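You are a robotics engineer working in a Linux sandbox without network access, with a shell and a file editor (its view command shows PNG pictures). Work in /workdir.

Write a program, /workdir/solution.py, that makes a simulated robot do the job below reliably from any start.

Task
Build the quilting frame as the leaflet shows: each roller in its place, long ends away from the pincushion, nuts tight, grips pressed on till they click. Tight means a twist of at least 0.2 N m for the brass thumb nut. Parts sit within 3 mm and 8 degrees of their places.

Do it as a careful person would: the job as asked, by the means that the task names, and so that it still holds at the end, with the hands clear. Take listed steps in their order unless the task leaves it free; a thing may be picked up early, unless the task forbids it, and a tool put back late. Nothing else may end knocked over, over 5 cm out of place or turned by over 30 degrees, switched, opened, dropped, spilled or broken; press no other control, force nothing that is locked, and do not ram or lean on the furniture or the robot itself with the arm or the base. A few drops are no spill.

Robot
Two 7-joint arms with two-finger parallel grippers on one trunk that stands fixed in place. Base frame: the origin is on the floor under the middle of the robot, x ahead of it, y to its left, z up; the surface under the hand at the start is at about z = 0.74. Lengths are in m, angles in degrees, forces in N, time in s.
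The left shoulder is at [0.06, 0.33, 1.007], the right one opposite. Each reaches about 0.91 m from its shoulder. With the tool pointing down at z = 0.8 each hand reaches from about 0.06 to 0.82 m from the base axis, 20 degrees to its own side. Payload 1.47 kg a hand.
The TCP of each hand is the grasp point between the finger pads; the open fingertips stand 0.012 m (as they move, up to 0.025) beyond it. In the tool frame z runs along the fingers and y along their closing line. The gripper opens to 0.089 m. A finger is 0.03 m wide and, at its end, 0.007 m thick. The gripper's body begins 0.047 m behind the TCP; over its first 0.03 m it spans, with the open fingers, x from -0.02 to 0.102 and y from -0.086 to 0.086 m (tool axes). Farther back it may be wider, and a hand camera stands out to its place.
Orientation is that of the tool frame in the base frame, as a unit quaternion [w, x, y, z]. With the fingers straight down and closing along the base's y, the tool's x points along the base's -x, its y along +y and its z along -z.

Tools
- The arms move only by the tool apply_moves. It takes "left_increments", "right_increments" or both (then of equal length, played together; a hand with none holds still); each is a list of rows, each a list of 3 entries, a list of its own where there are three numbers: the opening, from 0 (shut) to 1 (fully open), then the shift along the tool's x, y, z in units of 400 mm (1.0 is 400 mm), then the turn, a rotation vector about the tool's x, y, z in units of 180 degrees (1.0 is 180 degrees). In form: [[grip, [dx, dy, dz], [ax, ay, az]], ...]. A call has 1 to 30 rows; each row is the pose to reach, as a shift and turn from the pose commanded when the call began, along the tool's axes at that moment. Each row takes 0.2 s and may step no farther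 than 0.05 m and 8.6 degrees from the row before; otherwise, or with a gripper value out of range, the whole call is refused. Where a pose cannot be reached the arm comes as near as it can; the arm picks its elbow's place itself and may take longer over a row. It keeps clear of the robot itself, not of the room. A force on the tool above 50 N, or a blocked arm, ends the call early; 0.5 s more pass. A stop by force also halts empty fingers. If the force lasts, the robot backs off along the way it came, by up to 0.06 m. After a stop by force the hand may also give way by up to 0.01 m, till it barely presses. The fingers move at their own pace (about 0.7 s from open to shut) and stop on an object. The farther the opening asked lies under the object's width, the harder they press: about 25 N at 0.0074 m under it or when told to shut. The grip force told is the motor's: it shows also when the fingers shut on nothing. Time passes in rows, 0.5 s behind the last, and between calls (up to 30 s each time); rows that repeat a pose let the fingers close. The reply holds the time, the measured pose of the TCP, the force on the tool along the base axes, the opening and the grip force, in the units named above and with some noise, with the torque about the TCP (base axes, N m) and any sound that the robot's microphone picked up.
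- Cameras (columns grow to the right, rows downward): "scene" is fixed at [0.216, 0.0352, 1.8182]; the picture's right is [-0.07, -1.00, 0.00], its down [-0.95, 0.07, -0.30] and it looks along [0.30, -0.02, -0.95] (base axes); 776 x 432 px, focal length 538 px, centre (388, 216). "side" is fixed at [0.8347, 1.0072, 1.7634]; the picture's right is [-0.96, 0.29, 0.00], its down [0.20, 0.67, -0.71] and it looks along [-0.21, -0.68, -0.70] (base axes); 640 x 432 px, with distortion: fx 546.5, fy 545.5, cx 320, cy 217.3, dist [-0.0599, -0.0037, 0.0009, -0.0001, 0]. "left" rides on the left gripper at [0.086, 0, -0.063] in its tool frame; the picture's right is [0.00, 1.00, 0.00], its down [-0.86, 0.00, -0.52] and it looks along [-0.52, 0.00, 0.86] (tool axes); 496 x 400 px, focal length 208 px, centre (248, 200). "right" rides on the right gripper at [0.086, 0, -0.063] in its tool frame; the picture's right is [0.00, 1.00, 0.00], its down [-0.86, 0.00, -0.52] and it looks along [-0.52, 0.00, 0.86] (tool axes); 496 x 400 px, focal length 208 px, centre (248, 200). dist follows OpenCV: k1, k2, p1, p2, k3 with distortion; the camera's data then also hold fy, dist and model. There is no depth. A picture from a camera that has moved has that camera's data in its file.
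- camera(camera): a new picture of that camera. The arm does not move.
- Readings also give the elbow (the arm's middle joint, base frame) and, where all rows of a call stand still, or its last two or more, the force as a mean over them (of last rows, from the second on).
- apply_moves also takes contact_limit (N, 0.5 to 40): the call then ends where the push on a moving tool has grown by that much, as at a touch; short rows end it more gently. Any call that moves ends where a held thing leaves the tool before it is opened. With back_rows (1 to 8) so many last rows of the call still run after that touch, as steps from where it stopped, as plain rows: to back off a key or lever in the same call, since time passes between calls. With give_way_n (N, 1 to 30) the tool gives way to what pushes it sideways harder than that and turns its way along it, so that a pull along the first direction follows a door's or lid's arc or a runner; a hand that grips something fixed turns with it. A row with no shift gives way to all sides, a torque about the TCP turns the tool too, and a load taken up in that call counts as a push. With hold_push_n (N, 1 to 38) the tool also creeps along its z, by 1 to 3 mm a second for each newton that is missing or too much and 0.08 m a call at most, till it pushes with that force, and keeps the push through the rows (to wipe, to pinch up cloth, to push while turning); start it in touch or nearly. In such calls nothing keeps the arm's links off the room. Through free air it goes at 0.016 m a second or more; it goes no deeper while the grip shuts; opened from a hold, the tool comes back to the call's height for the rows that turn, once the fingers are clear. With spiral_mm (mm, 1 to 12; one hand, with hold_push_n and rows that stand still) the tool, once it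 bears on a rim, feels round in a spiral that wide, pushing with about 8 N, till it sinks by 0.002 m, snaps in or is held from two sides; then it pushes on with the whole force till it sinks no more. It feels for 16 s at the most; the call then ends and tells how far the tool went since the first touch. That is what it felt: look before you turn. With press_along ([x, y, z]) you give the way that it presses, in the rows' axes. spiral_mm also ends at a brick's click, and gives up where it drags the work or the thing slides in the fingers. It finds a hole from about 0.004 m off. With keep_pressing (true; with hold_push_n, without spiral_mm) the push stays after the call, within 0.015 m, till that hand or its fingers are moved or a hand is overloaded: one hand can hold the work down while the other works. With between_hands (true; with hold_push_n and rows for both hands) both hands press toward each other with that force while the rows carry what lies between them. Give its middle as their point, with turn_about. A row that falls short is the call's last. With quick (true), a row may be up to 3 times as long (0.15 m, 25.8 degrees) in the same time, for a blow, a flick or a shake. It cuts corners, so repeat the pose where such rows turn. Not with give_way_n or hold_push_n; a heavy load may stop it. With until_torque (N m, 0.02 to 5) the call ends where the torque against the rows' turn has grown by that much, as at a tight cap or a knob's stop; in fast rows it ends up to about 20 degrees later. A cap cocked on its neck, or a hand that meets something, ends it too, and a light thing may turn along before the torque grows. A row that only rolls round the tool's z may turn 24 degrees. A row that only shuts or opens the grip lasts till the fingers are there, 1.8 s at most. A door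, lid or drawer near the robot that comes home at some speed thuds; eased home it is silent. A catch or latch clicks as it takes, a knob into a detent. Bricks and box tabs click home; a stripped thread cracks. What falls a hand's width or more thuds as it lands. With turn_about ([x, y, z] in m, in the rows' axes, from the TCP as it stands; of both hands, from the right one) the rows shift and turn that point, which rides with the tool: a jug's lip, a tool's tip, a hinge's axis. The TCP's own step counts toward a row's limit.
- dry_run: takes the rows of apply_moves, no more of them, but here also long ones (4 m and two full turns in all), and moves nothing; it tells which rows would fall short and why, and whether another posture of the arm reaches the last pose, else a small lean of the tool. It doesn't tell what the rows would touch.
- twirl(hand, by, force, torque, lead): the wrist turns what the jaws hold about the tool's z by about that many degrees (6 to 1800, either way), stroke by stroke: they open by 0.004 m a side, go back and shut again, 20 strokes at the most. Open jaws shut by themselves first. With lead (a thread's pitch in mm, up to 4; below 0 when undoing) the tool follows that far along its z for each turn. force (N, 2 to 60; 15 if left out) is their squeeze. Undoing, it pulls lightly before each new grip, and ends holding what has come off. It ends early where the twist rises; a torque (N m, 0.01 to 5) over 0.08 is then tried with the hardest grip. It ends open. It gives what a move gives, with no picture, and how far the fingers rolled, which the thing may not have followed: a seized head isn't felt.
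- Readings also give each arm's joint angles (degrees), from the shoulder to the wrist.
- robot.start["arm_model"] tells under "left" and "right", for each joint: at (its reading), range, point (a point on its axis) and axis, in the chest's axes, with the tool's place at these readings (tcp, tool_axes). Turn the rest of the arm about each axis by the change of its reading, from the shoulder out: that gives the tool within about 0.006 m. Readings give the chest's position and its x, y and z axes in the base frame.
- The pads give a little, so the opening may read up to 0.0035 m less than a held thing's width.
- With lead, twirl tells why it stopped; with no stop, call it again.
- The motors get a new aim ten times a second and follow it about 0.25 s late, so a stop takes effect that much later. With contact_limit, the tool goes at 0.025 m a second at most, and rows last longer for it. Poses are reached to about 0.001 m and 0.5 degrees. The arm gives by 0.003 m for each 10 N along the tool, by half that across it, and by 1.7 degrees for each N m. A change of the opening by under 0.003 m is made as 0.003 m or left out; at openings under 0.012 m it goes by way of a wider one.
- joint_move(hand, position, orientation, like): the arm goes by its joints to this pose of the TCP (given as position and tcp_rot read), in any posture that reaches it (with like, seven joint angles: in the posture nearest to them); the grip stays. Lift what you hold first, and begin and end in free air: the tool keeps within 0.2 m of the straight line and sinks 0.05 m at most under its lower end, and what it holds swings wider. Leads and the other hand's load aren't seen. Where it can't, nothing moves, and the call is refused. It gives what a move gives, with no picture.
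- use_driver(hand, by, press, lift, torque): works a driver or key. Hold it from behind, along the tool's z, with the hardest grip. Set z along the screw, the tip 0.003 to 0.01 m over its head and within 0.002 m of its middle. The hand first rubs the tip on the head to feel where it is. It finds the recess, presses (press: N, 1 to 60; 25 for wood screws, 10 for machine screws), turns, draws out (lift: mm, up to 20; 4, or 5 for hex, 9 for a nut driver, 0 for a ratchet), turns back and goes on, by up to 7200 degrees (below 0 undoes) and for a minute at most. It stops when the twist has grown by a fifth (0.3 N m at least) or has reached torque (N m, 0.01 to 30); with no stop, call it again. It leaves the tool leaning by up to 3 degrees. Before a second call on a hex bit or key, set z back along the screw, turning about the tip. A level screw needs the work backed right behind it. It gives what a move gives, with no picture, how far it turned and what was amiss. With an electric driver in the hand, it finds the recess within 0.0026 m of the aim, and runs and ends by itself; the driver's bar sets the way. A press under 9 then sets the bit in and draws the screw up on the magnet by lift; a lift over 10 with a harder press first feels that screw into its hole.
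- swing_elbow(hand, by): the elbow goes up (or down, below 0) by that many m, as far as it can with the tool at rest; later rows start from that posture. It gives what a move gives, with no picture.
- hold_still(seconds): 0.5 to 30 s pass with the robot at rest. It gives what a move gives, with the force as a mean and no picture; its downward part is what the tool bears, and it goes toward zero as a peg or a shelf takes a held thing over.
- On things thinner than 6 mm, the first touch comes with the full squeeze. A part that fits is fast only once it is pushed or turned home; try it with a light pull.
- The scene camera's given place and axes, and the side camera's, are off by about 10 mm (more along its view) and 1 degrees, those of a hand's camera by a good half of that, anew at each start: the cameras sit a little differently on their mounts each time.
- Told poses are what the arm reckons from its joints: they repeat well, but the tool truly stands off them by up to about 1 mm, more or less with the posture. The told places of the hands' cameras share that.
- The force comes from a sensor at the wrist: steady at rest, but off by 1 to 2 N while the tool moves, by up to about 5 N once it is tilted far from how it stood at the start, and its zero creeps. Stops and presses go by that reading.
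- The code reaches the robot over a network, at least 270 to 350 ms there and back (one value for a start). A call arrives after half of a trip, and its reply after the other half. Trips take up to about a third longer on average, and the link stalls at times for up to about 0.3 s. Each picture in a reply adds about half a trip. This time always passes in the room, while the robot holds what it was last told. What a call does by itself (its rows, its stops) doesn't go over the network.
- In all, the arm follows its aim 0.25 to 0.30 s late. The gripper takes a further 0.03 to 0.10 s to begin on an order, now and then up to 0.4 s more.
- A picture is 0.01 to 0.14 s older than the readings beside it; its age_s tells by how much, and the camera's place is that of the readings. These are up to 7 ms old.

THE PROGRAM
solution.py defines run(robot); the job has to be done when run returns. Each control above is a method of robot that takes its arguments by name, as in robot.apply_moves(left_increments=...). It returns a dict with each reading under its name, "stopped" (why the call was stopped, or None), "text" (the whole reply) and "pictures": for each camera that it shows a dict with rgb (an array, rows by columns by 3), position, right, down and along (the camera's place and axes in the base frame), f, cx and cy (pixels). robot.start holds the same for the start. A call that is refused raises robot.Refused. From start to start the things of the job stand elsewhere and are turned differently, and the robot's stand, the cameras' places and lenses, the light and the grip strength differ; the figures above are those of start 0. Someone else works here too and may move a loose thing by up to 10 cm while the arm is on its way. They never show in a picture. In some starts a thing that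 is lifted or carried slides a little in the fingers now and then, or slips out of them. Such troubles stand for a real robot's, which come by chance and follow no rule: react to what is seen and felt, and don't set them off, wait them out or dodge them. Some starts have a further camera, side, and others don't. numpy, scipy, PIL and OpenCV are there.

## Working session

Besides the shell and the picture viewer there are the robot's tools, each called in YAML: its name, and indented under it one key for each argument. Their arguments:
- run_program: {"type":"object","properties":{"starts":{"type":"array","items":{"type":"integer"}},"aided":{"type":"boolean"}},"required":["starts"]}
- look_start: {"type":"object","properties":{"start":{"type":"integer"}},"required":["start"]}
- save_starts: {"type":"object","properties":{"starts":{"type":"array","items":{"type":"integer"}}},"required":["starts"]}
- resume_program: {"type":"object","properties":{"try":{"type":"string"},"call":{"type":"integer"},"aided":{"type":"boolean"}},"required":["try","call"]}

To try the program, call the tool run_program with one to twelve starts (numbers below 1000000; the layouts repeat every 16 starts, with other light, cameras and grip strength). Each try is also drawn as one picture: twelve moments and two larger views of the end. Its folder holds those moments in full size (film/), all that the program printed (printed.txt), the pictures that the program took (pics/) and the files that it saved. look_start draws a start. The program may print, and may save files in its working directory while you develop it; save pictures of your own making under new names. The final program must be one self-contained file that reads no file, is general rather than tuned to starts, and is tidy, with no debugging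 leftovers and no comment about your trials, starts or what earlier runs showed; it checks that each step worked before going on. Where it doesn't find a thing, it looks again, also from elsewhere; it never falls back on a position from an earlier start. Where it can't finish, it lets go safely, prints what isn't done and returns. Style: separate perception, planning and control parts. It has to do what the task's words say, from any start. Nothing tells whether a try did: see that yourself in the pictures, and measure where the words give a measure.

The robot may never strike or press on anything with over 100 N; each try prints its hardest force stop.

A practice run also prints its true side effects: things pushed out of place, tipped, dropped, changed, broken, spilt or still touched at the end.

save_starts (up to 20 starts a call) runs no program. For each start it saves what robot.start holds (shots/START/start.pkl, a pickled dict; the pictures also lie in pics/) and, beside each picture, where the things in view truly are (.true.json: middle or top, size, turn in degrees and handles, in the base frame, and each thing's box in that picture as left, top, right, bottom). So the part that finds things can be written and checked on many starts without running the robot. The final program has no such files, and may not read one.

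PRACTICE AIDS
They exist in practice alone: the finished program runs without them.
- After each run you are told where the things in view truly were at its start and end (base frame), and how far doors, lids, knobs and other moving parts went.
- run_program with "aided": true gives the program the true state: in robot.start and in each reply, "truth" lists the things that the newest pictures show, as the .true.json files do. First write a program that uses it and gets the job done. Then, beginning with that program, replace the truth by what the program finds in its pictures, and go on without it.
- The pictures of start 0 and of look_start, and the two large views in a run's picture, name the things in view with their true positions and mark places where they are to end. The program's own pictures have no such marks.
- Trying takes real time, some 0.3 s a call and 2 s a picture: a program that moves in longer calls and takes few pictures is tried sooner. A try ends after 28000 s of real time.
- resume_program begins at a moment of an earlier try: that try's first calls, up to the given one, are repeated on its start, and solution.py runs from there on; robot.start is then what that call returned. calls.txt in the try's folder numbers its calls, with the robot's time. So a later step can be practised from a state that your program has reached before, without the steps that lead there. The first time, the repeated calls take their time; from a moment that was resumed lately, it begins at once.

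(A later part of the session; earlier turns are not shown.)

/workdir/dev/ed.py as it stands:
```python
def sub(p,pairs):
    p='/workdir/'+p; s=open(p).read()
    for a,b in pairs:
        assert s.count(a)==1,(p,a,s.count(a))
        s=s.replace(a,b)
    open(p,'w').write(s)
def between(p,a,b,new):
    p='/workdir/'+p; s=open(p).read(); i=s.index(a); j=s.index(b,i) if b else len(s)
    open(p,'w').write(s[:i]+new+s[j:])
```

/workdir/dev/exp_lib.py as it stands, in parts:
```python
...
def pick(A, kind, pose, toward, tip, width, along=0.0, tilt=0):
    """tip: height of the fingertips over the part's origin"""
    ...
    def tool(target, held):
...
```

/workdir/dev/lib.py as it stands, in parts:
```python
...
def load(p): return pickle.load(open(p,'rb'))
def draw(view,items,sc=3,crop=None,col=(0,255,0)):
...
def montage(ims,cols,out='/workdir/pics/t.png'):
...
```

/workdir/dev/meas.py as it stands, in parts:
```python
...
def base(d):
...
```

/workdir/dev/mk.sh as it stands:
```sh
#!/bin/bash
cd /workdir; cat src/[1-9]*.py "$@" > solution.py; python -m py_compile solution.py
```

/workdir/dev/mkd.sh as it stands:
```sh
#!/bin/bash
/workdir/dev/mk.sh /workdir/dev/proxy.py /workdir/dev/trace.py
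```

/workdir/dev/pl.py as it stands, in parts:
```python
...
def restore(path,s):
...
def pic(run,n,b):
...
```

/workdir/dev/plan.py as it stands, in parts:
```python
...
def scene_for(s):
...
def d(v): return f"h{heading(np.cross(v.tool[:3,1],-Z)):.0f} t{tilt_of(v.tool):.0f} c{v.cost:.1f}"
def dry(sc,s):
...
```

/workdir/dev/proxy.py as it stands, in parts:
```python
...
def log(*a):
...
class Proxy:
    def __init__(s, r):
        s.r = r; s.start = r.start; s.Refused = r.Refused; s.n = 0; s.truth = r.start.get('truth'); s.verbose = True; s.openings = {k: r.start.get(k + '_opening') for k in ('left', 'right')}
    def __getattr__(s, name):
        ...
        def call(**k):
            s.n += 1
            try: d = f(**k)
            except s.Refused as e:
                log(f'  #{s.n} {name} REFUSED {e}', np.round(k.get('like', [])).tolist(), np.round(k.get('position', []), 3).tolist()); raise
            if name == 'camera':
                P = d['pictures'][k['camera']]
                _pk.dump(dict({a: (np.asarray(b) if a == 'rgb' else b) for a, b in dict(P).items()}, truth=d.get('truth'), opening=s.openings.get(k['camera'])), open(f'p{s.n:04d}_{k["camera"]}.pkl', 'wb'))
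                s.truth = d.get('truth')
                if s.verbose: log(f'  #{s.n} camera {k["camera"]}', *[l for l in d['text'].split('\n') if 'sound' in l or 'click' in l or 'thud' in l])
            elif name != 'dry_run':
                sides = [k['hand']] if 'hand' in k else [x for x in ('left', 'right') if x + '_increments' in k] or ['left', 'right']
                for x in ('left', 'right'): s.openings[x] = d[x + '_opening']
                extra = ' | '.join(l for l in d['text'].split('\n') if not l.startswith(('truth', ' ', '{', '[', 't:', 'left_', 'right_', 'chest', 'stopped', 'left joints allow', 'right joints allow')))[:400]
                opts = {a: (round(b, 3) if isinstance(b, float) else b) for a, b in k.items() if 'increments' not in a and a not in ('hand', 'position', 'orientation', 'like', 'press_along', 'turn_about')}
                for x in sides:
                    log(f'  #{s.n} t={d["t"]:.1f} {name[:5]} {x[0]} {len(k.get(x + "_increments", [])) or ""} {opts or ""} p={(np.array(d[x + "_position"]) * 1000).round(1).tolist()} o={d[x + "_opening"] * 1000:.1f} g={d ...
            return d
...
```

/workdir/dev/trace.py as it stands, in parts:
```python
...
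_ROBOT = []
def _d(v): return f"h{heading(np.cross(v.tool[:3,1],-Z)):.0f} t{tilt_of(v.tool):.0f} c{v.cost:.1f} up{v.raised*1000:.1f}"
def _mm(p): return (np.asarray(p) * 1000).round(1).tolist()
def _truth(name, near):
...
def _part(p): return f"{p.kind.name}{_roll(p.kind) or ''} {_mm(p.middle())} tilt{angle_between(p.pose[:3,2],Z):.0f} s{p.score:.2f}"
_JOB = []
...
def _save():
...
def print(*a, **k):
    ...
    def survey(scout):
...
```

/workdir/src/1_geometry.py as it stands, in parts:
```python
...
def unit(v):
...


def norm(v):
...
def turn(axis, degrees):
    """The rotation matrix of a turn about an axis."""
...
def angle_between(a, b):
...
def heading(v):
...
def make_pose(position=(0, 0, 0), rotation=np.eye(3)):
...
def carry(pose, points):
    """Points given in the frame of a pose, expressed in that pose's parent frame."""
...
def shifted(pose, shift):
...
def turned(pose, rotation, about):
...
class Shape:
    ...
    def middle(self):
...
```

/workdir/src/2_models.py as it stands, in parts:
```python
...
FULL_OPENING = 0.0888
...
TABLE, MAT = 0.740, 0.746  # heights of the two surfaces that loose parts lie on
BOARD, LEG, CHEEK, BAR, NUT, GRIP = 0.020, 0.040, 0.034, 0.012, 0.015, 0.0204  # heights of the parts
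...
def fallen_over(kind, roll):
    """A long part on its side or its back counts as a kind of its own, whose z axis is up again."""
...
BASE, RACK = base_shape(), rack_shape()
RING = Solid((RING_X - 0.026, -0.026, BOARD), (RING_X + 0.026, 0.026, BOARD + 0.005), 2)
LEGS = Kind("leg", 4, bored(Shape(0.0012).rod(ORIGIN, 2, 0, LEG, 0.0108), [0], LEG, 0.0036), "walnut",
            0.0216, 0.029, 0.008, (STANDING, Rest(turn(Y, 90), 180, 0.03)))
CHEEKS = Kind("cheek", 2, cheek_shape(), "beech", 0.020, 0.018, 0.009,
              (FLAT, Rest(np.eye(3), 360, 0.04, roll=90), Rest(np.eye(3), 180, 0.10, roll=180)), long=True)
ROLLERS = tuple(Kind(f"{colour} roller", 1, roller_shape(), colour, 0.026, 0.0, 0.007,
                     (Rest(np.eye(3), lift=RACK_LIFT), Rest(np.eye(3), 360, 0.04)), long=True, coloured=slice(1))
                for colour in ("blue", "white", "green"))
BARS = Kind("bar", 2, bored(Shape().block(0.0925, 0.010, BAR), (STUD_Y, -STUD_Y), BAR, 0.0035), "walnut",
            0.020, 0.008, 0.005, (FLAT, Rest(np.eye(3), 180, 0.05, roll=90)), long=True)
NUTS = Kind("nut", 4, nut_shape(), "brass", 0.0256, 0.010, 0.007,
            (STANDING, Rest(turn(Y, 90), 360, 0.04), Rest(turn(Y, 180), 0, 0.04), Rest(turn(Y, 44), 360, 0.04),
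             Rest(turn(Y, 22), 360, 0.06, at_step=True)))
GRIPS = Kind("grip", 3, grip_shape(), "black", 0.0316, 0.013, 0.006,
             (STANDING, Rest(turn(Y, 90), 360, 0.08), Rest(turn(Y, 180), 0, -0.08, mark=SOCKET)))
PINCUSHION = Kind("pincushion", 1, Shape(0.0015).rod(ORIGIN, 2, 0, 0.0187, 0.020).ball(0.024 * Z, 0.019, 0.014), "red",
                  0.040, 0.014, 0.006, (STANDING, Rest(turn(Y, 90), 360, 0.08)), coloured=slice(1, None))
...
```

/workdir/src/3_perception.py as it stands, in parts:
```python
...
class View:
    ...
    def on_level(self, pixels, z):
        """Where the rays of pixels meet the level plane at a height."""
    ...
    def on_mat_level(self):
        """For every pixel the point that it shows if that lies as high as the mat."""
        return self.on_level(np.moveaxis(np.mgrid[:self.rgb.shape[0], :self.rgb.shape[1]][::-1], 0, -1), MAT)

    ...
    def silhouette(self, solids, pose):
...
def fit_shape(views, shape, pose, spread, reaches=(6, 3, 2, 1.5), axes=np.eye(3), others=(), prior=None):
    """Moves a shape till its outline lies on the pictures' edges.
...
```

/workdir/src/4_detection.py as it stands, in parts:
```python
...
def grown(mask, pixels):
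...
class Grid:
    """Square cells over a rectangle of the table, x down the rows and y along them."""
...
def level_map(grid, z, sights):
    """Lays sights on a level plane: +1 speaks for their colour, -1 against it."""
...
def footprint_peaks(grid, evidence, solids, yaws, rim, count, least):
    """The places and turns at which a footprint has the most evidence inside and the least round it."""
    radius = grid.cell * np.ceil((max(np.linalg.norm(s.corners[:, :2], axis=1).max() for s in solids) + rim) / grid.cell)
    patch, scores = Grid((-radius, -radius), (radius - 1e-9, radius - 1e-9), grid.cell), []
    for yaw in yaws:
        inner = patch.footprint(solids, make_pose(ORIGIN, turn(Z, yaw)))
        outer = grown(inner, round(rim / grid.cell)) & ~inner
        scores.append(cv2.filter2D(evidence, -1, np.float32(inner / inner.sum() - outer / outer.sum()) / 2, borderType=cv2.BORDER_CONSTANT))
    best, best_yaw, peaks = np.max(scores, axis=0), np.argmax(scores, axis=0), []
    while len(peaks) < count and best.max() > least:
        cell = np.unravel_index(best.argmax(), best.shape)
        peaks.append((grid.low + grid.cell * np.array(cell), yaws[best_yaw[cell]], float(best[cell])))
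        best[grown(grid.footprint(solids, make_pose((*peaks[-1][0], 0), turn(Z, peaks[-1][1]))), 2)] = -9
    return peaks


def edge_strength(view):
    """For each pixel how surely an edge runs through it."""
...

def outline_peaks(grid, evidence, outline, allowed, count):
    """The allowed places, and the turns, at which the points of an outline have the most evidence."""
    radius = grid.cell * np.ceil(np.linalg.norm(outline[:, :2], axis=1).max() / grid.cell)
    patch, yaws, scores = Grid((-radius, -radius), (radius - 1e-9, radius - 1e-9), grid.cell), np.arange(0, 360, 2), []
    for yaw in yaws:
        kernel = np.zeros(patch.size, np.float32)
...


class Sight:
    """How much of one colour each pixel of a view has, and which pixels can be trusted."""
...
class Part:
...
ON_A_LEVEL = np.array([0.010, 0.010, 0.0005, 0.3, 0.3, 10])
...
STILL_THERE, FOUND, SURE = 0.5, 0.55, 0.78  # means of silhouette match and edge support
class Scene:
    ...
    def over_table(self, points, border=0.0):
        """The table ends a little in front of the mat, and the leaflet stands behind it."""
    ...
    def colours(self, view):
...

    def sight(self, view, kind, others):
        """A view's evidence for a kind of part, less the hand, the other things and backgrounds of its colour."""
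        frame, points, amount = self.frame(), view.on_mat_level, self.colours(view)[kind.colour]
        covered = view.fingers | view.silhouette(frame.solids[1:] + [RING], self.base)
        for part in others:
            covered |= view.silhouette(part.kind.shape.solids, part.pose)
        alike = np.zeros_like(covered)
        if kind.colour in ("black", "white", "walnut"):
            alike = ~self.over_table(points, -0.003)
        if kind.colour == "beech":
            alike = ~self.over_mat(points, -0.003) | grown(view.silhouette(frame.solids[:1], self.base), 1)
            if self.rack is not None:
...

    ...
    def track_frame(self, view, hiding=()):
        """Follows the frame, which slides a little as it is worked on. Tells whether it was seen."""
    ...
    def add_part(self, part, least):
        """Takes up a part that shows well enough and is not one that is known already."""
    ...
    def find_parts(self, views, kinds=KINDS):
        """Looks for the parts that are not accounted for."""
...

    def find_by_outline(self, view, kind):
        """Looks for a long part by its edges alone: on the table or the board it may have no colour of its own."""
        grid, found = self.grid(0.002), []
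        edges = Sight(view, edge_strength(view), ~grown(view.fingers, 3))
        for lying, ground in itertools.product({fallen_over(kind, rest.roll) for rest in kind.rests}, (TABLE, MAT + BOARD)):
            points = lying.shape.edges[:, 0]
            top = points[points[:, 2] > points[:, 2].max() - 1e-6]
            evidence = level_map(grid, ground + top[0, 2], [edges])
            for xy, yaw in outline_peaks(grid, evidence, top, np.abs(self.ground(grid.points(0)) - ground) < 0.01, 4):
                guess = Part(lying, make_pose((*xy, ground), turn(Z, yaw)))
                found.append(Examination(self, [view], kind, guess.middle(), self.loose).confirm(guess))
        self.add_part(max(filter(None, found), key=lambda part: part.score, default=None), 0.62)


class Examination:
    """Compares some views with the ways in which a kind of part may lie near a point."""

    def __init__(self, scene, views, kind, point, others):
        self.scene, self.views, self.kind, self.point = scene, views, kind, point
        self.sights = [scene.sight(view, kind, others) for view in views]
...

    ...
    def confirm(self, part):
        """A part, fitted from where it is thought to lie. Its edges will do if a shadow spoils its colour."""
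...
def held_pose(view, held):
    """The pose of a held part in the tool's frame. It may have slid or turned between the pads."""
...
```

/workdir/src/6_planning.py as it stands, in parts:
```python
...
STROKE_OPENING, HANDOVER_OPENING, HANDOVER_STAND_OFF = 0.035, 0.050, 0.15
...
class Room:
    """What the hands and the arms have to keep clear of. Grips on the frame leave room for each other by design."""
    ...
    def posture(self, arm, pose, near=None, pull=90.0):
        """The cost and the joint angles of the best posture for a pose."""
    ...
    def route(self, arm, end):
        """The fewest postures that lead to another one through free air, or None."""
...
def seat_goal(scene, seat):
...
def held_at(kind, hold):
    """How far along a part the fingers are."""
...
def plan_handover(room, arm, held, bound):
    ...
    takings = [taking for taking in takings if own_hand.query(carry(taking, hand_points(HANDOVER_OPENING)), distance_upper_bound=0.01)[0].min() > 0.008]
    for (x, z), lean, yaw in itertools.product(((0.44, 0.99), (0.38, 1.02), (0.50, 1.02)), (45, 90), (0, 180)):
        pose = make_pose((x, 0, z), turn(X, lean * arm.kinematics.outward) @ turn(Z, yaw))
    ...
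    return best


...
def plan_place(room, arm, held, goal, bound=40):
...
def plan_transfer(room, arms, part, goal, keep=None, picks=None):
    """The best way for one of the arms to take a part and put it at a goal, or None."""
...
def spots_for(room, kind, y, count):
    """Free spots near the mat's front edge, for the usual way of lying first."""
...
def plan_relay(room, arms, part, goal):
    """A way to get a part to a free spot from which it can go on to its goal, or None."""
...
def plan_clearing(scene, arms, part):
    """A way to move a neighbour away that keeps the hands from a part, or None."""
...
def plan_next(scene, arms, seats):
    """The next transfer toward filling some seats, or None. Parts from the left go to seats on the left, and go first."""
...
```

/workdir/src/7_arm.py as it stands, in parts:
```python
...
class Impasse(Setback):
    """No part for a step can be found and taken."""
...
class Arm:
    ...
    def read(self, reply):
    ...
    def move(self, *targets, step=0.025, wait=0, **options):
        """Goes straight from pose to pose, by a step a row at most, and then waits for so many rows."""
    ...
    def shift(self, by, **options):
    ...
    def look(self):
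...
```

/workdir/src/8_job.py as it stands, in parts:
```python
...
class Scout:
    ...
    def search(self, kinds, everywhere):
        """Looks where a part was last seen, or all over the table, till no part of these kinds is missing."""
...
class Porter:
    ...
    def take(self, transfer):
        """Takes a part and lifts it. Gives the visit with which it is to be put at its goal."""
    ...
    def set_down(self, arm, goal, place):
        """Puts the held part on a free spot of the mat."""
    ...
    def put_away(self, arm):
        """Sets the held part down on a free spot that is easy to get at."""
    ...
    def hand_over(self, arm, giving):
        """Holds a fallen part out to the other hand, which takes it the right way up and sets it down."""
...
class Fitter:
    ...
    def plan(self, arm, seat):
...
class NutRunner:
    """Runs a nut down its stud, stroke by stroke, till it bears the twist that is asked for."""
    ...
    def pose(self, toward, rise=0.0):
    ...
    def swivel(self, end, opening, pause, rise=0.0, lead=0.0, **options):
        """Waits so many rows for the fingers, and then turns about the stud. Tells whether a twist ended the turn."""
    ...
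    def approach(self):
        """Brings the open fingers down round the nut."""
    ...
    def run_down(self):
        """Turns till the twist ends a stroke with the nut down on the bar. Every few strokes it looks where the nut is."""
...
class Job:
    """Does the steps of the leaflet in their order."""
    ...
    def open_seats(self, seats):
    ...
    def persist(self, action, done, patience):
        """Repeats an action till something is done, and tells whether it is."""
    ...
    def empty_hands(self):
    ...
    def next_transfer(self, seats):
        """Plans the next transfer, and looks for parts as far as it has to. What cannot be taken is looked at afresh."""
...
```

```bash
cd /workdir; cat > /tmp/t6.py <<'EOF'
exec(open('/workdir/dev/pl.py').read())
import os
run='runs/018_start20'
print(sorted(os.path.basename(f) for f in glob.glob(run+'/s*.pkl'))[:12], sorted(os.path.basename(f) for f in glob.glob(run+'/p01[4-9]*.pkl')))
st=sorted(glob.glob(run+'/s*.pkl')); 
b=restore([f for f in st if int(f[-8:-4])>160][0],20); sc=b.scene
print([(p.kind.name,p.middle().round(3).tolist()) for p in sc.loose if p.kind.upright is CHEEKS], [s.kind.name for s in sc.filled])
ims=[]
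for n in sorted(int(os.path.basename(f)[1:5]) for f in glob.glob(run+'/p01[5-9]*.pkl'))[:12]:
    v=pic(run,n,b); sc.loose=[p for p in sc.loose if p.kind.upright is not CHEEKS]; t0=time.time()
    old=sc.add_part; got=[]
    sc.add_part=lambda p,l: got.append(p)
    sc.find_by_outline(v,CHEEKS); sc.add_part=old
    p=got[0]; tr=[t for t in load(glob.glob(f'{run}/p{n:04d}_*.pkl')[0])['truth'] if 'cheek' in t['name']]
    print(n,p and (p.middle().round(3),round(p.score,2),bool(p.kind.fallen),round(heading(p.pose[:3,0]))),[(t['centre'],t['yaw'],t['tilt']) for t in tr],round(time.time()-t0,1))
EOF
python /tmp/t6.py
```

```text
['s0018.pkl', 's0039.pkl', 's0060.pkl', 's0081.pkl', 's0090.pkl', 's0118.pkl', 's0140.pkl', 's0230.pkl', 's0289.pkl', 's0348.pkl', 's0407.pkl', 's0466.pkl'] ['p0140_left.pkl', 'p0145_right.pkl', 'p0147_right.pkl', 'p0154_right.pkl', 'p0157_right.pkl', 'p0161_right.pkl', 'p0162_right.pkl', 'p0164_right.pkl', 'p0168_right.pkl', 'p0172_left.pkl', 'p0175_left.pkl', 'p0178_left.pkl', 'p0181_left.pkl', 'p0184_left.pkl', 'p0188_right.pkl', 'p0192_left.pkl', 'p0196_right.pkl', 'p0199_right.pkl']
[] ['leg', 'leg', 'leg', 'leg', 'cheek']
154 (array([ 0.71 , -0.188,  0.757]), 0.51, True, 0) [([0.706, 0.218, 0.823], -90.0, 0), ([0.707, -0.005, 0.885], -90.0, 4)] 9.5
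157 (array([0.648, 0.485, 0.757]), 0.65, False, 0) [([0.706, 0.218, 0.823], -90.0, 0), ([0.621, 0.14, 0.967], -90.0, 20)] 9.3
161 (array([0.72 , 0.038, 0.783]), 0.69, False, 0) [([0.706, 0.218, 0.823], -90.0, 0), ([0.719, 0.037, 0.783], -89.0, 0)] 9.0
162 (array([0.659, 0.454, 0.75 ]), 0.7, True, 0) [([0.706, 0.218, 0.823], -90.0, 0), ([0.719, 0.037, 0.783], -89.0, 0)] 8.8
164 (array([0.72 , 0.038, 0.783]), 0.69, False, 1) [([0.706, 0.218, 0.823], -90.0, 0), ([0.719, 0.037, 0.783], -89.0, 0)] 8.6
168 (array([0.719, 0.038, 0.783]), 0.7, False, 1) [([0.706, 0.218, 0.823], -90.0, 0), ([0.719, 0.037, 0.783], -89.0, 0)] 8.8
172 (array([0.718, 0.036, 0.783]), 0.71, True, -179) [([0.706, 0.218, 0.823], -90.0, 0), ([0.719, 0.037, 0.783], -89.0, 0)] 8.4
175 (array([0.718, 0.036, 0.782]), 0.69, False, 1) [([0.706, 0.218, 0.823], -90.0, 0), ([0.719, 0.037, 0.783], -89.0, 0)] 8.2
178 (array([0.719, 0.036, 0.782]), 0.69, False, 1) [([0.706, 0.218, 0.823], -90.0, 0), ([0.719, 0.037, 0.783], -89.0, 0)] 8.7
181 (array([0.718, 0.036, 0.783]), 0.71, False, 1) [([0.706, 0.218, 0.823], -90.0, 0), ([0.719, 0.037, 0.783], -89.0, 0)] 8.6
184 (array([0.465, 0.068, 0.75 ]), 0.58, True, 90) [([0.706, 0.218, 0.823], -90.0, 0), ([0.719, 0.037, 0.783], -89.0, 0)] 8.4
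188 (array([ 0.712, -0.021,  0.776]), 0.45, True, 0) [([0.706, 0.218, 0.823], -90.0, 0), ([0.719, 0.037, 0.783], -89.0, 0)] 8.8
```

```bash
cd /workdir; cat > /tmp/t7.py <<'EOF'
exec(open('/workdir/dev/pl.py').read())
run='runs/018_start20'
b=restore(run+'/s0230.pkl',20); sc=b.scene; ims=[]
for n,k,pose in ((157,CHEEKS,make_pose((0.648,0.485,0.74))),(162,fallen_over(CHEEKS,90),make_pose((0.659,0.454,0.74))),(172,CHEEKS,make_pose((0.718,0.036,0.766)))):
    v=pic(run,n,b); f=fit_shape([v],k.shape,pose,ON_A_LEVEL); print(f.support,f.count)
    ims.append(draw(v,[(k.shape,f.pose)],1))
montage(ims,3)
EOF
python /tmp/t7.py
```

```text
0.3824487314335606 513
0.3484033145595735 520
0.9103894629990238 360
```

View /workdir/pics/t.png

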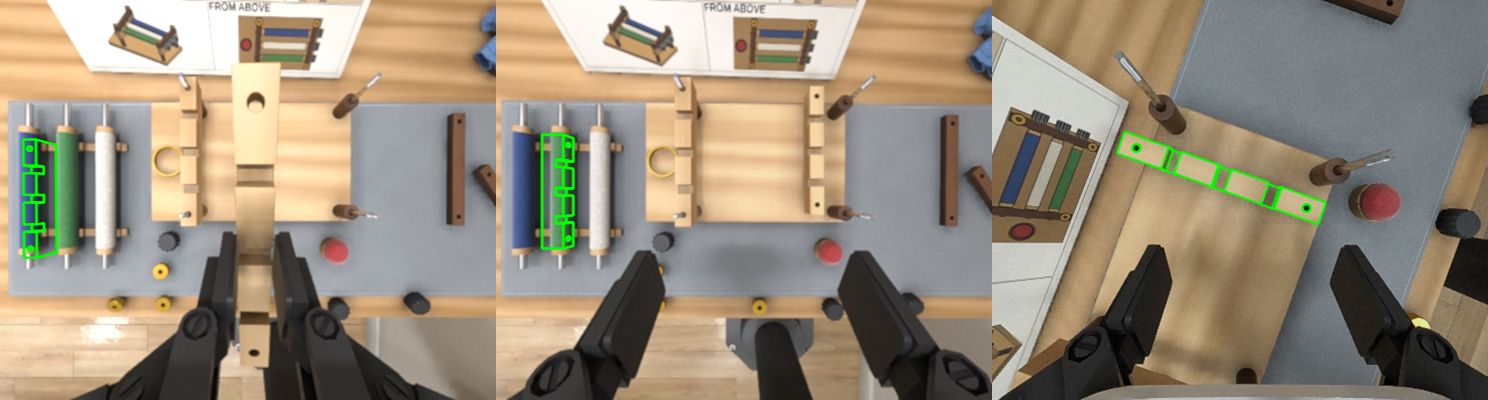

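```bash
cd /workdir; cat > /tmp/e3.py <<'EOF'
exec(open('/workdir/dev/ed.py').read())
between('src/4_detection.py','    def find_by_outline','class Examination','''    def find_by_outline(self, view, kind):
        """Looks for a long part by its edges: on the table or the board its colour does not set it off."""
        centre, found = view.on_level(view.centre, MAT), []
        grid, colour = Grid(centre - 0.25, centre + 0.25, 0.002), self.colours(view)[kind.colour] * ~self.covered(view, self.loose)
        edges = Sight(view, edge_strength(view) * grown(colour, 2), ~grown(view.fingers, 3))
        for rest, ground in itertools.product(kind.rests[:2], (TABLE, MAT + BOARD)):
            lying = fallen_over(kind, rest.roll)
            points = lying.shape.edges[:, 0]
            top = points[points[:, 2] > points[:, 2].max() - 1e-6]
            allowed = (np.abs(self.ground(grid.points(0)) - ground) < 0.01) & self.over_table(grid.points(0))
            for xy, yaw in outline_peaks(grid, level_map(grid, ground + top[0, 2], [edges]), top, np.arange(0, rest.period, 3), allowed, 3):
                guess = Part(lying, make_pose((*xy, ground), turn(Z, yaw)))
                part = Examination(self, [view], kind, guess.middle(), self.loose).confirm(guess)
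                if part and colour[view.silhouette(lying.shape.solids, part.pose)].mean() > 0.7:
                    found.append(replace(part, score=part.score - rest.handicap))
        self.add_part(max(found, key=lambda part: part.score, default=None), 0.6)


''')
sub('src/4_detection.py',[
("def outline_peaks(grid, evidence, outline, allowed, count):","def outline_peaks(grid, evidence, outline, yaws, allowed, count):"),
("    patch, yaws, scores = Grid((-radius, -radius), (radius - 1e-9, radius - 1e-9), grid.cell), np.arange(0, 360, 2), []","    patch, scores = Grid((-radius, -radius), (radius - 1e-9, radius - 1e-9), grid.cell), []"),
('''    def sight(self, view, kind, others):
        """A view's evidence for a kind of part, less the hand, the other things and backgrounds of its colour."""
        frame, points, amount = self.frame(), view.on_mat_level, self.colours(view)[kind.colour]
        covered = view.fingers | view.silhouette(frame.solids[1:] + [RING], self.base)
        for part in others:
            covered |= view.silhouette(part.kind.shape.solids, part.pose)
        alike = np.zeros_like(covered)
''','''    def covered(self, view, parts):
        """The pixels that show the hand, what stands on the board, or one of some parts."""
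        covered = view.fingers | view.silhouette(self.frame().solids[1:] + [RING], self.base)
        for part in parts:
            covered |= view.silhouette(part.kind.shape.solids, part.pose)
        return covered

    def sight(self, view, kind, others):
        """A view's evidence for a kind of part, less the hand, the other things and backgrounds of its colour."""
        covered, points, amount = self.covered(view, others), view.on_mat_level, self.colours(view)[kind.colour]
        alike = np.zeros_like(covered)
'''),
("grown(view.silhouette(frame.solids[:1], self.base), 1)","grown(view.silhouette(BASE.solids[:1], self.base), 1)"),
])
EOF
python /tmp/e3.py; python /tmp/t6.py | cut -c1-150
```

```text
['s0018.pkl', 's0039.pkl', 's0060.pkl', 's0081.pkl', 's0090.pkl', 's0118.pkl', 's0140.pkl', 's0230.pkl', 's0289.pkl', 's0348.pkl', 's0407.pkl', 's0466
[] ['leg', 'leg', 'leg', 'leg', 'cheek']
154 (array([0.831, 0.106, 0.75 ]), 0.4, True, 90) [([0.706, 0.218, 0.823], -90.0, 0), ([0.707, -0.005, 0.885], -90.0, 4)] 1.6
157 (array([0.831, 0.264, 0.75 ]), 0.49, True, 90) [([0.706, 0.218, 0.823], -90.0, 0), ([0.621, 0.14, 0.967], -90.0, 20)] 1.6
161 (array([0.72 , 0.038, 0.783]), 0.69, False, 0) [([0.706, 0.218, 0.823], -90.0, 0), ([0.719, 0.037, 0.783], -89.0, 0)] 1.6
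162 (array([0.72 , 0.038, 0.783]), 0.69, False, 0) [([0.706, 0.218, 0.823], -90.0, 0), ([0.719, 0.037, 0.783], -89.0, 0)] 1.6
164 (array([0.824, 0.152, 0.75 ]), 0.47, True, 88) [([0.706, 0.218, 0.823], -90.0, 0), ([0.719, 0.037, 0.783], -89.0, 0)] 1.6
168 (array([0.719, 0.038, 0.783]), 0.7, False, 1) [([0.706, 0.218, 0.823], -90.0, 0), ([0.719, 0.037, 0.783], -89.0, 0)] 1.6
172 (array([0.718, 0.036, 0.782]), 0.71, False, 1) [([0.706, 0.218, 0.823], -90.0, 0), ([0.719, 0.037, 0.783], -89.0, 0)] 1.6
175 (array([0.718, 0.036, 0.782]), 0.69, False, 1) [([0.706, 0.218, 0.823], -90.0, 0), ([0.719, 0.037, 0.783], -89.0, 0)] 1.6
178 (array([0.719, 0.036, 0.782]), 0.69, False, 1) [([0.706, 0.218, 0.823], -90.0, 0), ([0.719, 0.037, 0.783], -89.0, 0)] 1.6
181 (array([0.718, 0.036, 0.783]), 0.71, False, 1) [([0.706, 0.218, 0.823], -90.0, 0), ([0.719, 0.037, 0.783], -89.0, 0)] 1.5
184 (array([0.719, 0.037, 0.783]), 0.67, False, 1) [([0.706, 0.218, 0.823], -90.0, 0), ([0.719, 0.037, 0.783], -89.0, 0)] 1.5
188 (array([ 0.712, -0.021,  0.776]), 0.41, True, 0) [([0.706, 0.218, 0.823], -90.0, 0), ([0.719, 0.037, 0.783], -89.0, 0)] 1.6
```

```bash
cd /workdir; cat > /tmp/t8.py <<'EOF'
exec(open('/workdir/dev/pl.py').read())
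run='runs/018_start29'
b=restore(run+'/s0292.pkl',29); sc=b.scene
sc.loose=[p for p in sc.loose if p.kind is not BARS]
vs=[pic(run,n,b) for n in (268,265)]
t0=time.time(); sc.find_parts(vs); print(time.time()-t0)
print([(p.middle().round(3),p.score,bool(p.kind.fallen),angle_between(p.pose[:3,2],Z)) for p in sc.loose if p.kind.upright is BARS],[(t['centre'],t['tilt']) for t in load(glob.glob(run+'/p0268*')[0])['truth'] if 'bar' in t['name']])
seats=b.open_seats(b.steps[3])
def show(tr):
    if not tr: return print('NONE')
    o=tr.place.onward
    print(tr.arm.side,d(tr.pick),'at',round(held_at(tr.part.kind,tr.pick.hold),3),'cost',round(tr.cost,1),o and (tr.place.tool[:3,3].round(3),tr.place.tool[:3,2].round(2),tr.place.joints.round(),o.tool[:3,3].round(3),o.tool[:3,2].round(2),o.joints.round()))
    if o:
        arm=tr.arm; arm.joints=tr.pick.joints; arm.held=Part(tr.part.kind,tr.pick.hold); r1=Room(sc,tr.part).route(arm,tr.place.joints); arm.joints=tr.place.joints; arm.engaged=True
        r2=Room(sc,tr.part).route(arm.other,o.joints); arm.engaged=False; arm.held=None
        arm.joints=Room(sc).posture(arm,shifted(tr.place.tool,-0.15*tr.place.tool[:3,2]),arm.joints,30)[1]; arm.other.joints=Room(sc).posture(arm.other,o.tool,o.joints,30)[1]
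        r3=Room(sc).route(arm,arm.home); arm.joints=arm.home; arm.other.joints=arm.other.home
        room=Room(sc,tr.part); k=tr.part.kind.upright
        pl=[plan_place(room,arm.other,Part(k,o.hold),g) for g in spots_for(room,k,0,6)]
        print('   routes',[r and len(r) for r in (r1,r2,r3)],[p and round(p.cost,1) for p in pl])
t0=time.time(); show(plan_next(sc,b.arms,seats)); print(time.time()-t0)
sc.loose=[p for p in sc.loose if p.kind.upright is not BARS]
for kind,roll,y,yaw in ((CHEEKS,90,-0.25,0),(CHEEKS,90,-0.25,180),(CHEEKS,90,-0.25,60),(CHEEKS,180,-0.25,10),(BARS,90,-0.25,100)):
    p=Part(fallen_over(kind,roll),make_pose((0.62,y,MAT),turn(Z,yaw))); t0=time.time()
    show(plan_transfer(Room(sc),b.arms,p,seat_goal(sc,seats[0]))); print('  ',kind.name,roll,round(time.time()-t0,1))
EOF
python /tmp/t8.py
```

```text
1.1617112159729004
[(array([ 0.653, -0.504,  0.749]), np.float64(0.7105891580646146), True, 0.1294394247131511)] [([0.665, 0.154, 0.846], 0), ([0.652, -0.505, 0.75], 90)]
right h-17 t10 c0.9 at -0.004 cost 2.7 (array([ 0.38 , -0.009,  1.037]), array([ 0.17,  0.7 , -0.7 ]), array([ 44., -26.,  -6., 145.,  49.,  32.,   6.]), array([0.439, 0.019, 1.039]), array([ 0.  , -0.71, -0.71]), array([ 19., -19., -10., 119.,  42.,  76.,  -0.]))
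   routes [1, 1, 1] [np.float64(0.6), np.float64(0.6), np.float64(0.7), np.float64(0.6), np.float64(1.0), np.float64(0.9)]
0.5658314228057861
right h0 t-15 c0.9 at -0.006 cost 3.3 (array([ 0.38 , -0.001,  1.045]), array([ 0.26,  0.68, -0.68]), array([  74.,  -33.,  -31.,  150.,   15.,   17., -146.]), array([0.441, 0.023, 1.043]), array([ 0.  , -0.71, -0.71]), array([ 19., -19., -11., 118.,  42.,  77.,  -0.]))
   routes [1, 1, 1] [np.float64(0.6), np.float64(0.6), np.float64(0.7), np.float64(0.7), np.float64(0.9), np.float64(0.9)]
   cheek 90 0.7
right h-0 t0 c0.5 at 0.0 cost 2.2 (array([ 0.38 , -0.   ,  1.044]), array([ 0.  ,  0.71, -0.71]), array([ 33., -20.,  -1., 137.,  52.,  49.,   2.]), array([0.435, 0.023, 1.043]), array([ 0.  , -0.71, -0.71]), array([ 17., -20.,  -9., 119.,  42.,  77.,  -0.]))
   routes [1, 1, 1] [np.float64(0.6), np.float64(0.6), np.float64(0.8), np.float64(0.6), np.float64(0.9), np.float64(0.9)]
   cheek 90 0.5
right h-120 t0 c0.7 at 0.0 cost 2.5 (array([ 0.38 , -0.   ,  1.044]), array([ 0.  ,  0.71, -0.71]), array([ 33., -20.,  -1., 137.,  52.,  49.,   2.]), array([0.435, 0.023, 1.043]), array([ 0.  , -0.71, -0.71]), array([ 17., -20.,  -9., 119.,  42.,  77.,  -0.]))
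   routes [1, 1, 1] [np.float64(0.6), np.float64(0.6), np.float64(0.8), np.float64(0.6), np.float64(0.9), np.float64(0.9)]
   cheek 90 0.6
right h10 t10 c0.7 at 0.004 cost 4.8 (array([ 0.5  , -0.002,  1.02 ]), array([-0.17,  0.98, -0.  ]), array([ -1.,  19.,  12., 117.,  88.,  87., 134.]), array([0.551, 0.033, 1.02 ]), array([ 0., -1., -0.]), array([ -9.,  21.,  -4., 114.,  82., 100., -46.]))
   routes [1, 1, 1] [np.float64(0.6), np.float64(0.6), np.float64(0.8), np.float64(0.6), np.float64(0.9), np.float64(0.9)]
   cheek 180 1.1
right h-80 t0 c0.6 at 0.0 cost 2.3 (array([ 0.38 , -0.008,  1.037]), array([ 0.  ,  0.71, -0.71]), array([ 31., -21.,  -0., 138.,  53.,  50.,   0.]), array([0.435, 0.019, 1.039]), array([ 0.  , -0.71, -0.71]), array([ 18., -20.,  -9., 119.,  43.,  76.,  -0.]))
   routes [1, 1, 1] [np.float64(0.6), np.float64(0.6), np.float64(0.8), np.float64(0.6), np.float64(1.0), np.float64(0.9)]
   bar 90 0.6
```

```bash
cd /workdir; cat > /tmp/e4.py <<'EOF'
exec(open('/workdir/dev/ed.py').read())
sub('src/6_planning.py',[("((0.44, 0.99), (0.38, 1.02), (0.50, 1.02))","((0.45, 1.0), (0.51, 1.02))")])
sub('src/3_perception.py',[("        return self.on_level(np.moveaxis(np.mgrid[:self.rgb.shape[0], :self.rgb.shape[1]][::-1], 0, -1), MAT)","        return np.float32(self.on_level(np.moveaxis(np.mgrid[:self.rgb.shape[0], :self.rgb.shape[1]][::-1], 0, -1), MAT))")])
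EOF
python /tmp/e4.py; free -m; cat /sys/fs/cgroup/memory.max 2>/dev/null; cat > /tmp/t9.py <<'EOF'
exec(open('/workdir/dev/plan.py').read().rsplit("if __name__",1)[0])
import resource
print(resource.getrusage(0).ru_maxrss//1024)
for s in (1,5,8,13):
    dry(scene_for(s),s); print(resource.getrusage(0).ru_maxrss//1024)
EOF
python /tmp/t9.py
```

```text
               total        used        free      shared  buff/cache   available
Mem:            3984         352        3512          13         350        3632
Swap:              0           0           0
89
1 [0.556 0.088] leg l h-45 t0 c0.8 > h-75 t-0 c2.2 1s | leg l h-45 t-0 c1.3 > h-75 t0 c2.1 1s | leg r h15 t0 c0.7 > h45 t-0 c2.1 1s | leg r h15 t-0 c0.6 > h75 t-0 c2.2 1s | cheek l h-0 t0 c2.9 > h-0 t0 c0.2 0s | cheek r h-0 t-0 c0.6 > h-0 t0 c0.2 0s | blue  l h1 t0 c1.7 > h-90 t0 c0.3 0s | white l h-0 t0 c1.6 > h-90 t0 c2.1 0s | green l h0 t-0 c6.1 > h-90 t0 c2.1 0s | bar r h-0 t20 c1.8 > h-0 t20 c1.5 0s | bar r h-15 t-0 c0.7 > h-0 t2 c0.5 0s | nut r h75 t10 c0.9 > h-0 t10 c0.5 1s | nut l h-0 t-14 c1.6 > h-75 t-14 c0.8 1s | nut l h-30 t-0 c2.0 > h-135 t0 c0.3 1s | nut r h0 t0 c1.1 > h45 t-0 c0.3 0s | strokes l t0 48.0..-120.0 | strokes l t0 64.0..-104.0 | strokes l t0 48.0..-120.0 | strokes l t0 40.0..-128.0 | grip r h45 t-24 c1.3 > h90 t66 c5.0 R121 bs1.2 1s | grip r h75 t-24 c1.6 > h90 t66 c5.0 R121 bs0.7 1s | grip r h15 t-24 c1.7 > h90 t66 c4.9 bs0.7 1s | pincu l h-135 t-0 c1.1 > h90 t-0 c0.6 1s
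253
5 [0.559 0.088] leg r h105 t10 c0.9 > h90 t9 c2.3 1s | leg l h-60 t0 c0.7 > h-75 t1 c2.1 1s | leg l h-30 t-0 c0.7 > h-45 t1 c2.1 1s | leg l h-120 t10 c1.0 > h-75 t11 c2.3 1s | cheek l h-5 t-0 c7.3 > h-0 t0 c0.2 0s | cheek l h-17 t-0 c1.0 > h-0 t0 c0.4 0s | blue  l h1 t10 c1.5 > h-90 t11 c0.4 0s | white l h0 t0 c2.1 > h-90 t1 c2.1 0s | green l h0 t-0 c1.6 > h-90 t1 c2.1 0s | bar r h-0 t0 c1.9 > h180 t-0 c2.4 0s | bar r h-0 t-0 c0.6 > h-0 t0 c0.5 0s | nut l h-0 t0 c1.1 > h-75 t1 c0.2 1s | nut r h0 t-14 c1.0 > h-75 t-13 c0.5 1s | nut RELAY l h-1 t-14 c1.6 > h-90 t-14 c0.8 2s | nut r h90 t-24 c1.5 > h-0 t66 c7.3 R121 0s | FAIL nut | strokes l t0 48.0..-120.0 | strokes l t0 64.0..-104.0 | strokes l t0 48.0..-120.0 | strokes l t0 40.0..-128.0 | grip r h15 t-24 c1.4 > h90 t65 c4.9 R121 bs1.2 1s | grip r h15 t-24 c1.5 > h90 t65 c5.0 bs0.7 1s | grip r h30 t-24 c1.5 > h90 t65 c4.8 bs1.2 1s | pincu l h-165 t0 c1.2 > h90 t-1 c0.6 0s
258
8 [0.558 0.035] leg l h-45 t0 c0.8 > h-75 t0 c2.1 1s | leg r h-175 t-24 c2.8 > h-30 t66 c5.3 0s | leg r h75 t-0 c0.6 > h45 t-0 c2.1 1s | leg r h-0 t-0 c0.9 > h60 t-1 c2.1 1s | cheek r h-0 t0 c2.5 > h-0 t0 c0.6 0s | cheek r h-0 t-0 c0.6 > h-0 t0 c0.2 0s | blue  l h0 t10 c1.4 > h-90 t11 c0.4 0s | white l h0 t0 c5.8 > h-90 t1 c2.2 0s | green l h0 t0 c2.0 > h-90 t1 c2.2 0s | bar r h1 t20 c2.4 > h-0 t20 c1.3 0s | bar r h-0 t0 c0.6 > h-0 t0 c0.5 0s | nut r h-0 t10 c1.0 > h105 t9 c0.7 0s | nut l h-0 t-24 c1.7 > h105 t-25 c0.9 1s | nut r h60 t0 c0.6 > h135 t-1 c0.3 0s | nut r h75 t-0 c0.8 > h90 t-1 c0.3 0s | strokes l t0 48.0..-120.0 | strokes l t0 56.0..-112.0 | strokes r t0 112.0..-56.0 | strokes l t0 32.0..-136.0 | grip r h30 t-24 c1.4 > h90 t65 c4.8 R121 bs0.8 1s | grip r h-15 t-24 c1.4 > h90 t65 c4.7 bs0.8 1s | grip r h-65 t70 c10.9 > h90 t64 c6.2 R121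 bs0.7 0s | pincu r h-60 t10 c1.1 > h90 t9 c1.3 1s
261
13 [0.668 0.073] leg l h45 t-14 c1.0 > h-148 t-14 c4.0 1s | leg l h-30 t-0 c0.5 > h-13 t-0 c2.0 1s | leg r h15 t-24 c1.2 > h152 t-24 c2.6 1s | leg r h90 t-0 c0.6 > h47 t-0 c2.1 1s | cheek r h-0 t20 c4.4 > h2 t20 c1.7 0s | cheek r h-0 t-0 c0.5 > h2 t0 c0.5 0s | blue  l h1 t20 c1.6 > h-88 t20 c1.0 0s | white l h0 t20 c3.0 > h-88 t20 c2.9 0s | green l h0 t0 c0.5 > h-88 t1 c7.3 0s | bar r h0 t30 c2.7 > h2 t30 c2.0 0s | bar r h-17 t-0 c0.7 > h2 t0 c0.8 0s | nut r h178 t-0 c2.7 > h32 t48 c3.1 0s | nut l h-90 t-0 c2.2 > h-58 t0 c0.1 0s | nut r h-180 t20 c1.9 > h17 t20 c1.0 1s | nut r h45 t0 c1.9 > h107 t-1 c0.3 1s | strokes l t0 -28..-180 | strokes l t0 64.0..-104.0 | strokes r t30 92..-44 | strokes l t0 48.0..-120.0 | grip r h165 t-24 c1.7 > h92 t65 c4.8 R121 bs1.0 0s | grip r h-15 t-24 c1.5 > h92 t65 c4.7 bs0.8 1s | grip r h30 t-24 c1.3 > h92 t65 c4.7 bs0.8 1s | pincu l h-60 t20 c1.3 > h-88 t20 c1.0 1s
265
```

```bash
cd /workdir; cat > solution.py <<'EOF'
import os
def run(robot):
    print(os.getcwd(), __file__ if '__file__' in globals() else '', [k for k in os.environ if 'START' in k.upper()], os.listdir('.'))
    print(robot.start['left_position'], robot.start['right_position'])
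EOF
```

```text
(no output)
```

run_program:
  starts: [900002]
  aided: true

```text
start 900002: the program ran to its end; ended at 0 s after 0 calls; force stops 0; side effects: none; picture: runs/019_start900002/film.png
truly, at the start (base frame, m): quilting frame base middle [0.557, 0.088, 0.807], turned -90.0 degrees; round leg middle [0.431, 0.204, 0.766], turned -137.0 degrees; round leg middle [0.318, 0.08, 0.76], turned -101.0 degrees; round leg middle [0.406, -0.13, 0.766], turned -43.0 degrees; round leg middle [0.426, 0.099, 0.766], turned -175.0 degrees; notched cheek middle [0.547, -0.147, 0.763], turned -90.0 degrees; top bar middle [0.654, -0.242, 0.752], turned 95.0 degrees; notched cheek middle [0.547, -0.2, 0.763], turned -90.0 degrees; top bar middle [0.547, -0.306, 0.752], turned -90.0 degrees; cloth roller middle [0.517, 0.379, 0.767], turned 90.0 degrees; cloth roller middle [0.517, 0.319, 0.767], turned 90.0 degrees; cloth roller middle [0.517, 0.439, 0.767], turned 90.0 degrees; pincushion middle [0.414, -0.047, 0.765], turned -90.0 degrees; brass thumb nut middle [0.315, 0.287, 0.747], turned 0.0 degrees; brass thumb nut middle [0.356, 0.215, 0.753], turned -155.0 degrees; brass thumb nut middle [0.317, 0.131, 0.747], turned 4.0 degrees
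truly, at the end (base frame, m): quilting frame base middle [0.557, 0.088, 0.807], turned -90.0 degrees; round leg middle [0.431, 0.204, 0.766], turned -137.0 degrees; round leg middle [0.318, 0.08, 0.76], turned -101.0 degrees; round leg middle [0.406, -0.13, 0.766], turned -43.0 degrees; round leg middle [0.426, 0.099, 0.766], turned -175.0 degrees; notched cheek middle [0.547, -0.147, 0.763], turned -90.0 degrees; top bar middle [0.654, -0.242, 0.752], turned 95.0 degrees; notched cheek middle [0.547, -0.2, 0.763], turned -90.0 degrees; top bar middle [0.547, -0.306, 0.752], turned -90.0 degrees; cloth roller middle [0.517, 0.379, 0.767], turned 90.0 degrees; cloth roller middle [0.517, 0.319, 0.767], turned 90.0 degrees; cloth roller middle [0.517, 0.439, 0.767], turned 90.0 degrees; pincushion middle [0.414, -0.047, 0.765], turned -90.0 degrees; brass thumb nut middle [0.315, 0.287, 0.747], turned 0.0 degrees; brass thumb nut middle [0.356, 0.215, 0.753], turned -155.0 degrees; brass thumb nut middle [0.317, 0.131, 0.747], turned 4.0 degrees
/workdir/runs/019_start900002 solution.py [] ['.link', 'solution.py', 'printed.txt', 'pics']
[0.437, 0.1525, 1.0689] [0.3626, -0.1463, 1.0859]
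```

```bash
cd /workdir; cat > dev/drill.py <<'EOF'


_START = int(_os.getcwd().split('start')[-1]) if 'start' in _os.getcwd() else 0
def _drill(job):
    _JOB.append(job)
    rng = np.random.default_rng(_START)
    job.scout.survey()
    scene, arms = job.scene, job.crew.arms
    kinds = [CHEEKS, NUTS, ROLLERS[_START % 3], BARS, GRIPS, PINCUSHION, LEGS, CHEEKS, NUTS, ROLLERS[(_START + 1) % 3]]
    k0 = (_START // 16) % 7
    for kind in kinds[k0:] + kinds[:k0]:
        if _ROBOT[0].t > 1250: break
        seats = [s for ss in job.steps for s in ss if s.kind is kind]; st = {}
        def drop():
            tr = job.next_transfer(seats); job.porter.take(tr); arm = tr.arm
            if arm.held.kind.upright is not kind: return job.porter.put_away(arm)
            axis = (arm.pose @ arm.held.pose)[:3, 0] if kind.long else turn(Z, rng.uniform(0, 360)) @ X
            angle = rng.choice([-1, 1]) * rng.uniform(25, 40) if kind in (CHEEKS, BARS) else rng.uniform(-30, 30)
            arm.move(shifted(turned(arm.pose, turn(axis, angle), carry(arm.pose, arm.held.middle())), 0.01 * Z), wait=2)
            scene.last_seen = carry(arm.pose, arm.held.middle()); arm.held = None
            st['others'] = [p.middle() for p in scene.loose if p.kind.upright is kind]
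            log('DRILL DROP', kind.name, _mm(scene.last_seen), round(angle))
            arm.shift(unit((scene.base[:3, 3] - arm.pose[:3, 3]) * (1, 1, 0)) * rng.uniform(0.005, 0.05), step=0.012, opening=FULL_OPENING, wait=5)
        if not job.persist(drop, lambda: 'others' in st, 3): log('DRILL NO DROP', kind.name); job.empty_hands(); continue
        def target():
            mine = [p for p in scene.loose if p.kind.upright is kind and all(norm(p.middle() - m) > 0.012 for m in st['others'])]
            return mine[0] if mine else None
        def recover():
            job.scout.search({kind}, False)
            if target() is None: job.scout.search({kind}, True)
            part = target()
            if part is None: raise Impasse('drill: not found')
            log(_save(), 'DRILL FOUND', _part(part), _truth(kind.name.split()[-1], part.middle()))
            room, goal = Room(scene, part), seat_goal(scene, seats[0])
            tr = plan_transfer(room, arms, part, goal) or plan_relay(room, arms, part, goal) or plan_clearing(scene, arms, part)
            if tr is None:
                scene.last_seen = part.middle(); scene.loose.remove(part); raise Impasse('drill: no plan')
            log(f"DRILL PLAN {_part(tr.part)} {'seat' if tr.goal.seat else 'RELAY'} {tr.arm.side} {_d(tr.pick)} > {_d(tr.place)}")
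            place = job.porter.take(tr)
            if place.onward: job.porter.hand_over(tr.arm, place)
            elif tr.goal.seat:
                held_pose(tr.arm.look(), tr.arm.held); job.porter.put_away(tr.arm); st['ok'] = 1
            else:
                job.porter.set_down(tr.arm, tr.goal, place)
                if tr.part is not part and tr.part.kind.upright is kind: st['others'].append(scene.loose[-1].middle())
        t0 = _ROBOT[0].t
        log('DRILL', 'OK' if job.persist(recover, lambda: 'ok' in st, 6) else 'FAILED', kind.name, round(_ROBOT[0].t - t0))
        with contextlib.suppress(Setback): job.empty_hands()
if _START >= 900000: Job.build = _drill

_EXP = []
def _nut_experiment(b):
    b.approach(); b.run_down()
    near = lambda: _truth('nut', b.nut + 0.0075 * Z)
    c = [t for t in _ROBOT[0].truth if 'nut' in t['name'] and norm(np.array(t['centre']) - b.nut) < 0.02]
    if not _EXP and b.strokes.tilt == 0 and c:
        _EXP.append(1); log('EXP start', near())
        for tq in (0.12, 0.22, 0.26, 0.30, 0.36, 0.5, 2):
            s = b.swivel(b.strokes.first - 70, 0, 4, until_torque=tq); went = b.strokes.first - b.toward; b.swivel(b.toward, STROKE_OPENING, 4); b.arm.look()
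            log('EXP', tq, s, round(went), near()); b.swivel(b.strokes.first, STROKE_OPENING, 0)
        b.swivel(b.strokes.middle, STROKE_OPENING, 0)
        for tq in (0.25, 0.4):
            b.arm.call('twirl', hand=b.arm.side, by=90, torque=tq); b.arm.look(); log('EXP twirl', tq, near())
        b.arm.asked_opening = b.arm.opening
    else:
        b.swivel(max(b.strokes.last, b.toward - 70), 0, 4); b.swivel(b.toward, STROKE_OPENING, 4)
    b.arm.shift(0.03 * Z, step=0.01, wait=2); b.scene.track_frame(b.arm.look())
if 800000 <= _START < 900000: NutRunner.run = _nut_experiment
EOF
sed -i 's#/workdir/dev/trace.py#/workdir/dev/trace.py /workdir/dev/drill.py#' dev/mkd.sh
python - <<'EOF'
exec(open('/workdir/dev/ed.py').read())
sub('dev/proxy.py',[("s.n = 0;","s.n = 0; s.t = 0;"),("                for x in ('left', 'right'): s.openings","                s.t = d['t']\n                for x in ('left', 'right'): s.openings")])
EOF
dev/mkd.sh; python -m pyflakes solution.py 2>/dev/null | head; (while true; do free -m | sed -n 2p; sleep 20; done > /tmp/mem.log 2>&1 &)
```

```text
(no output)
```

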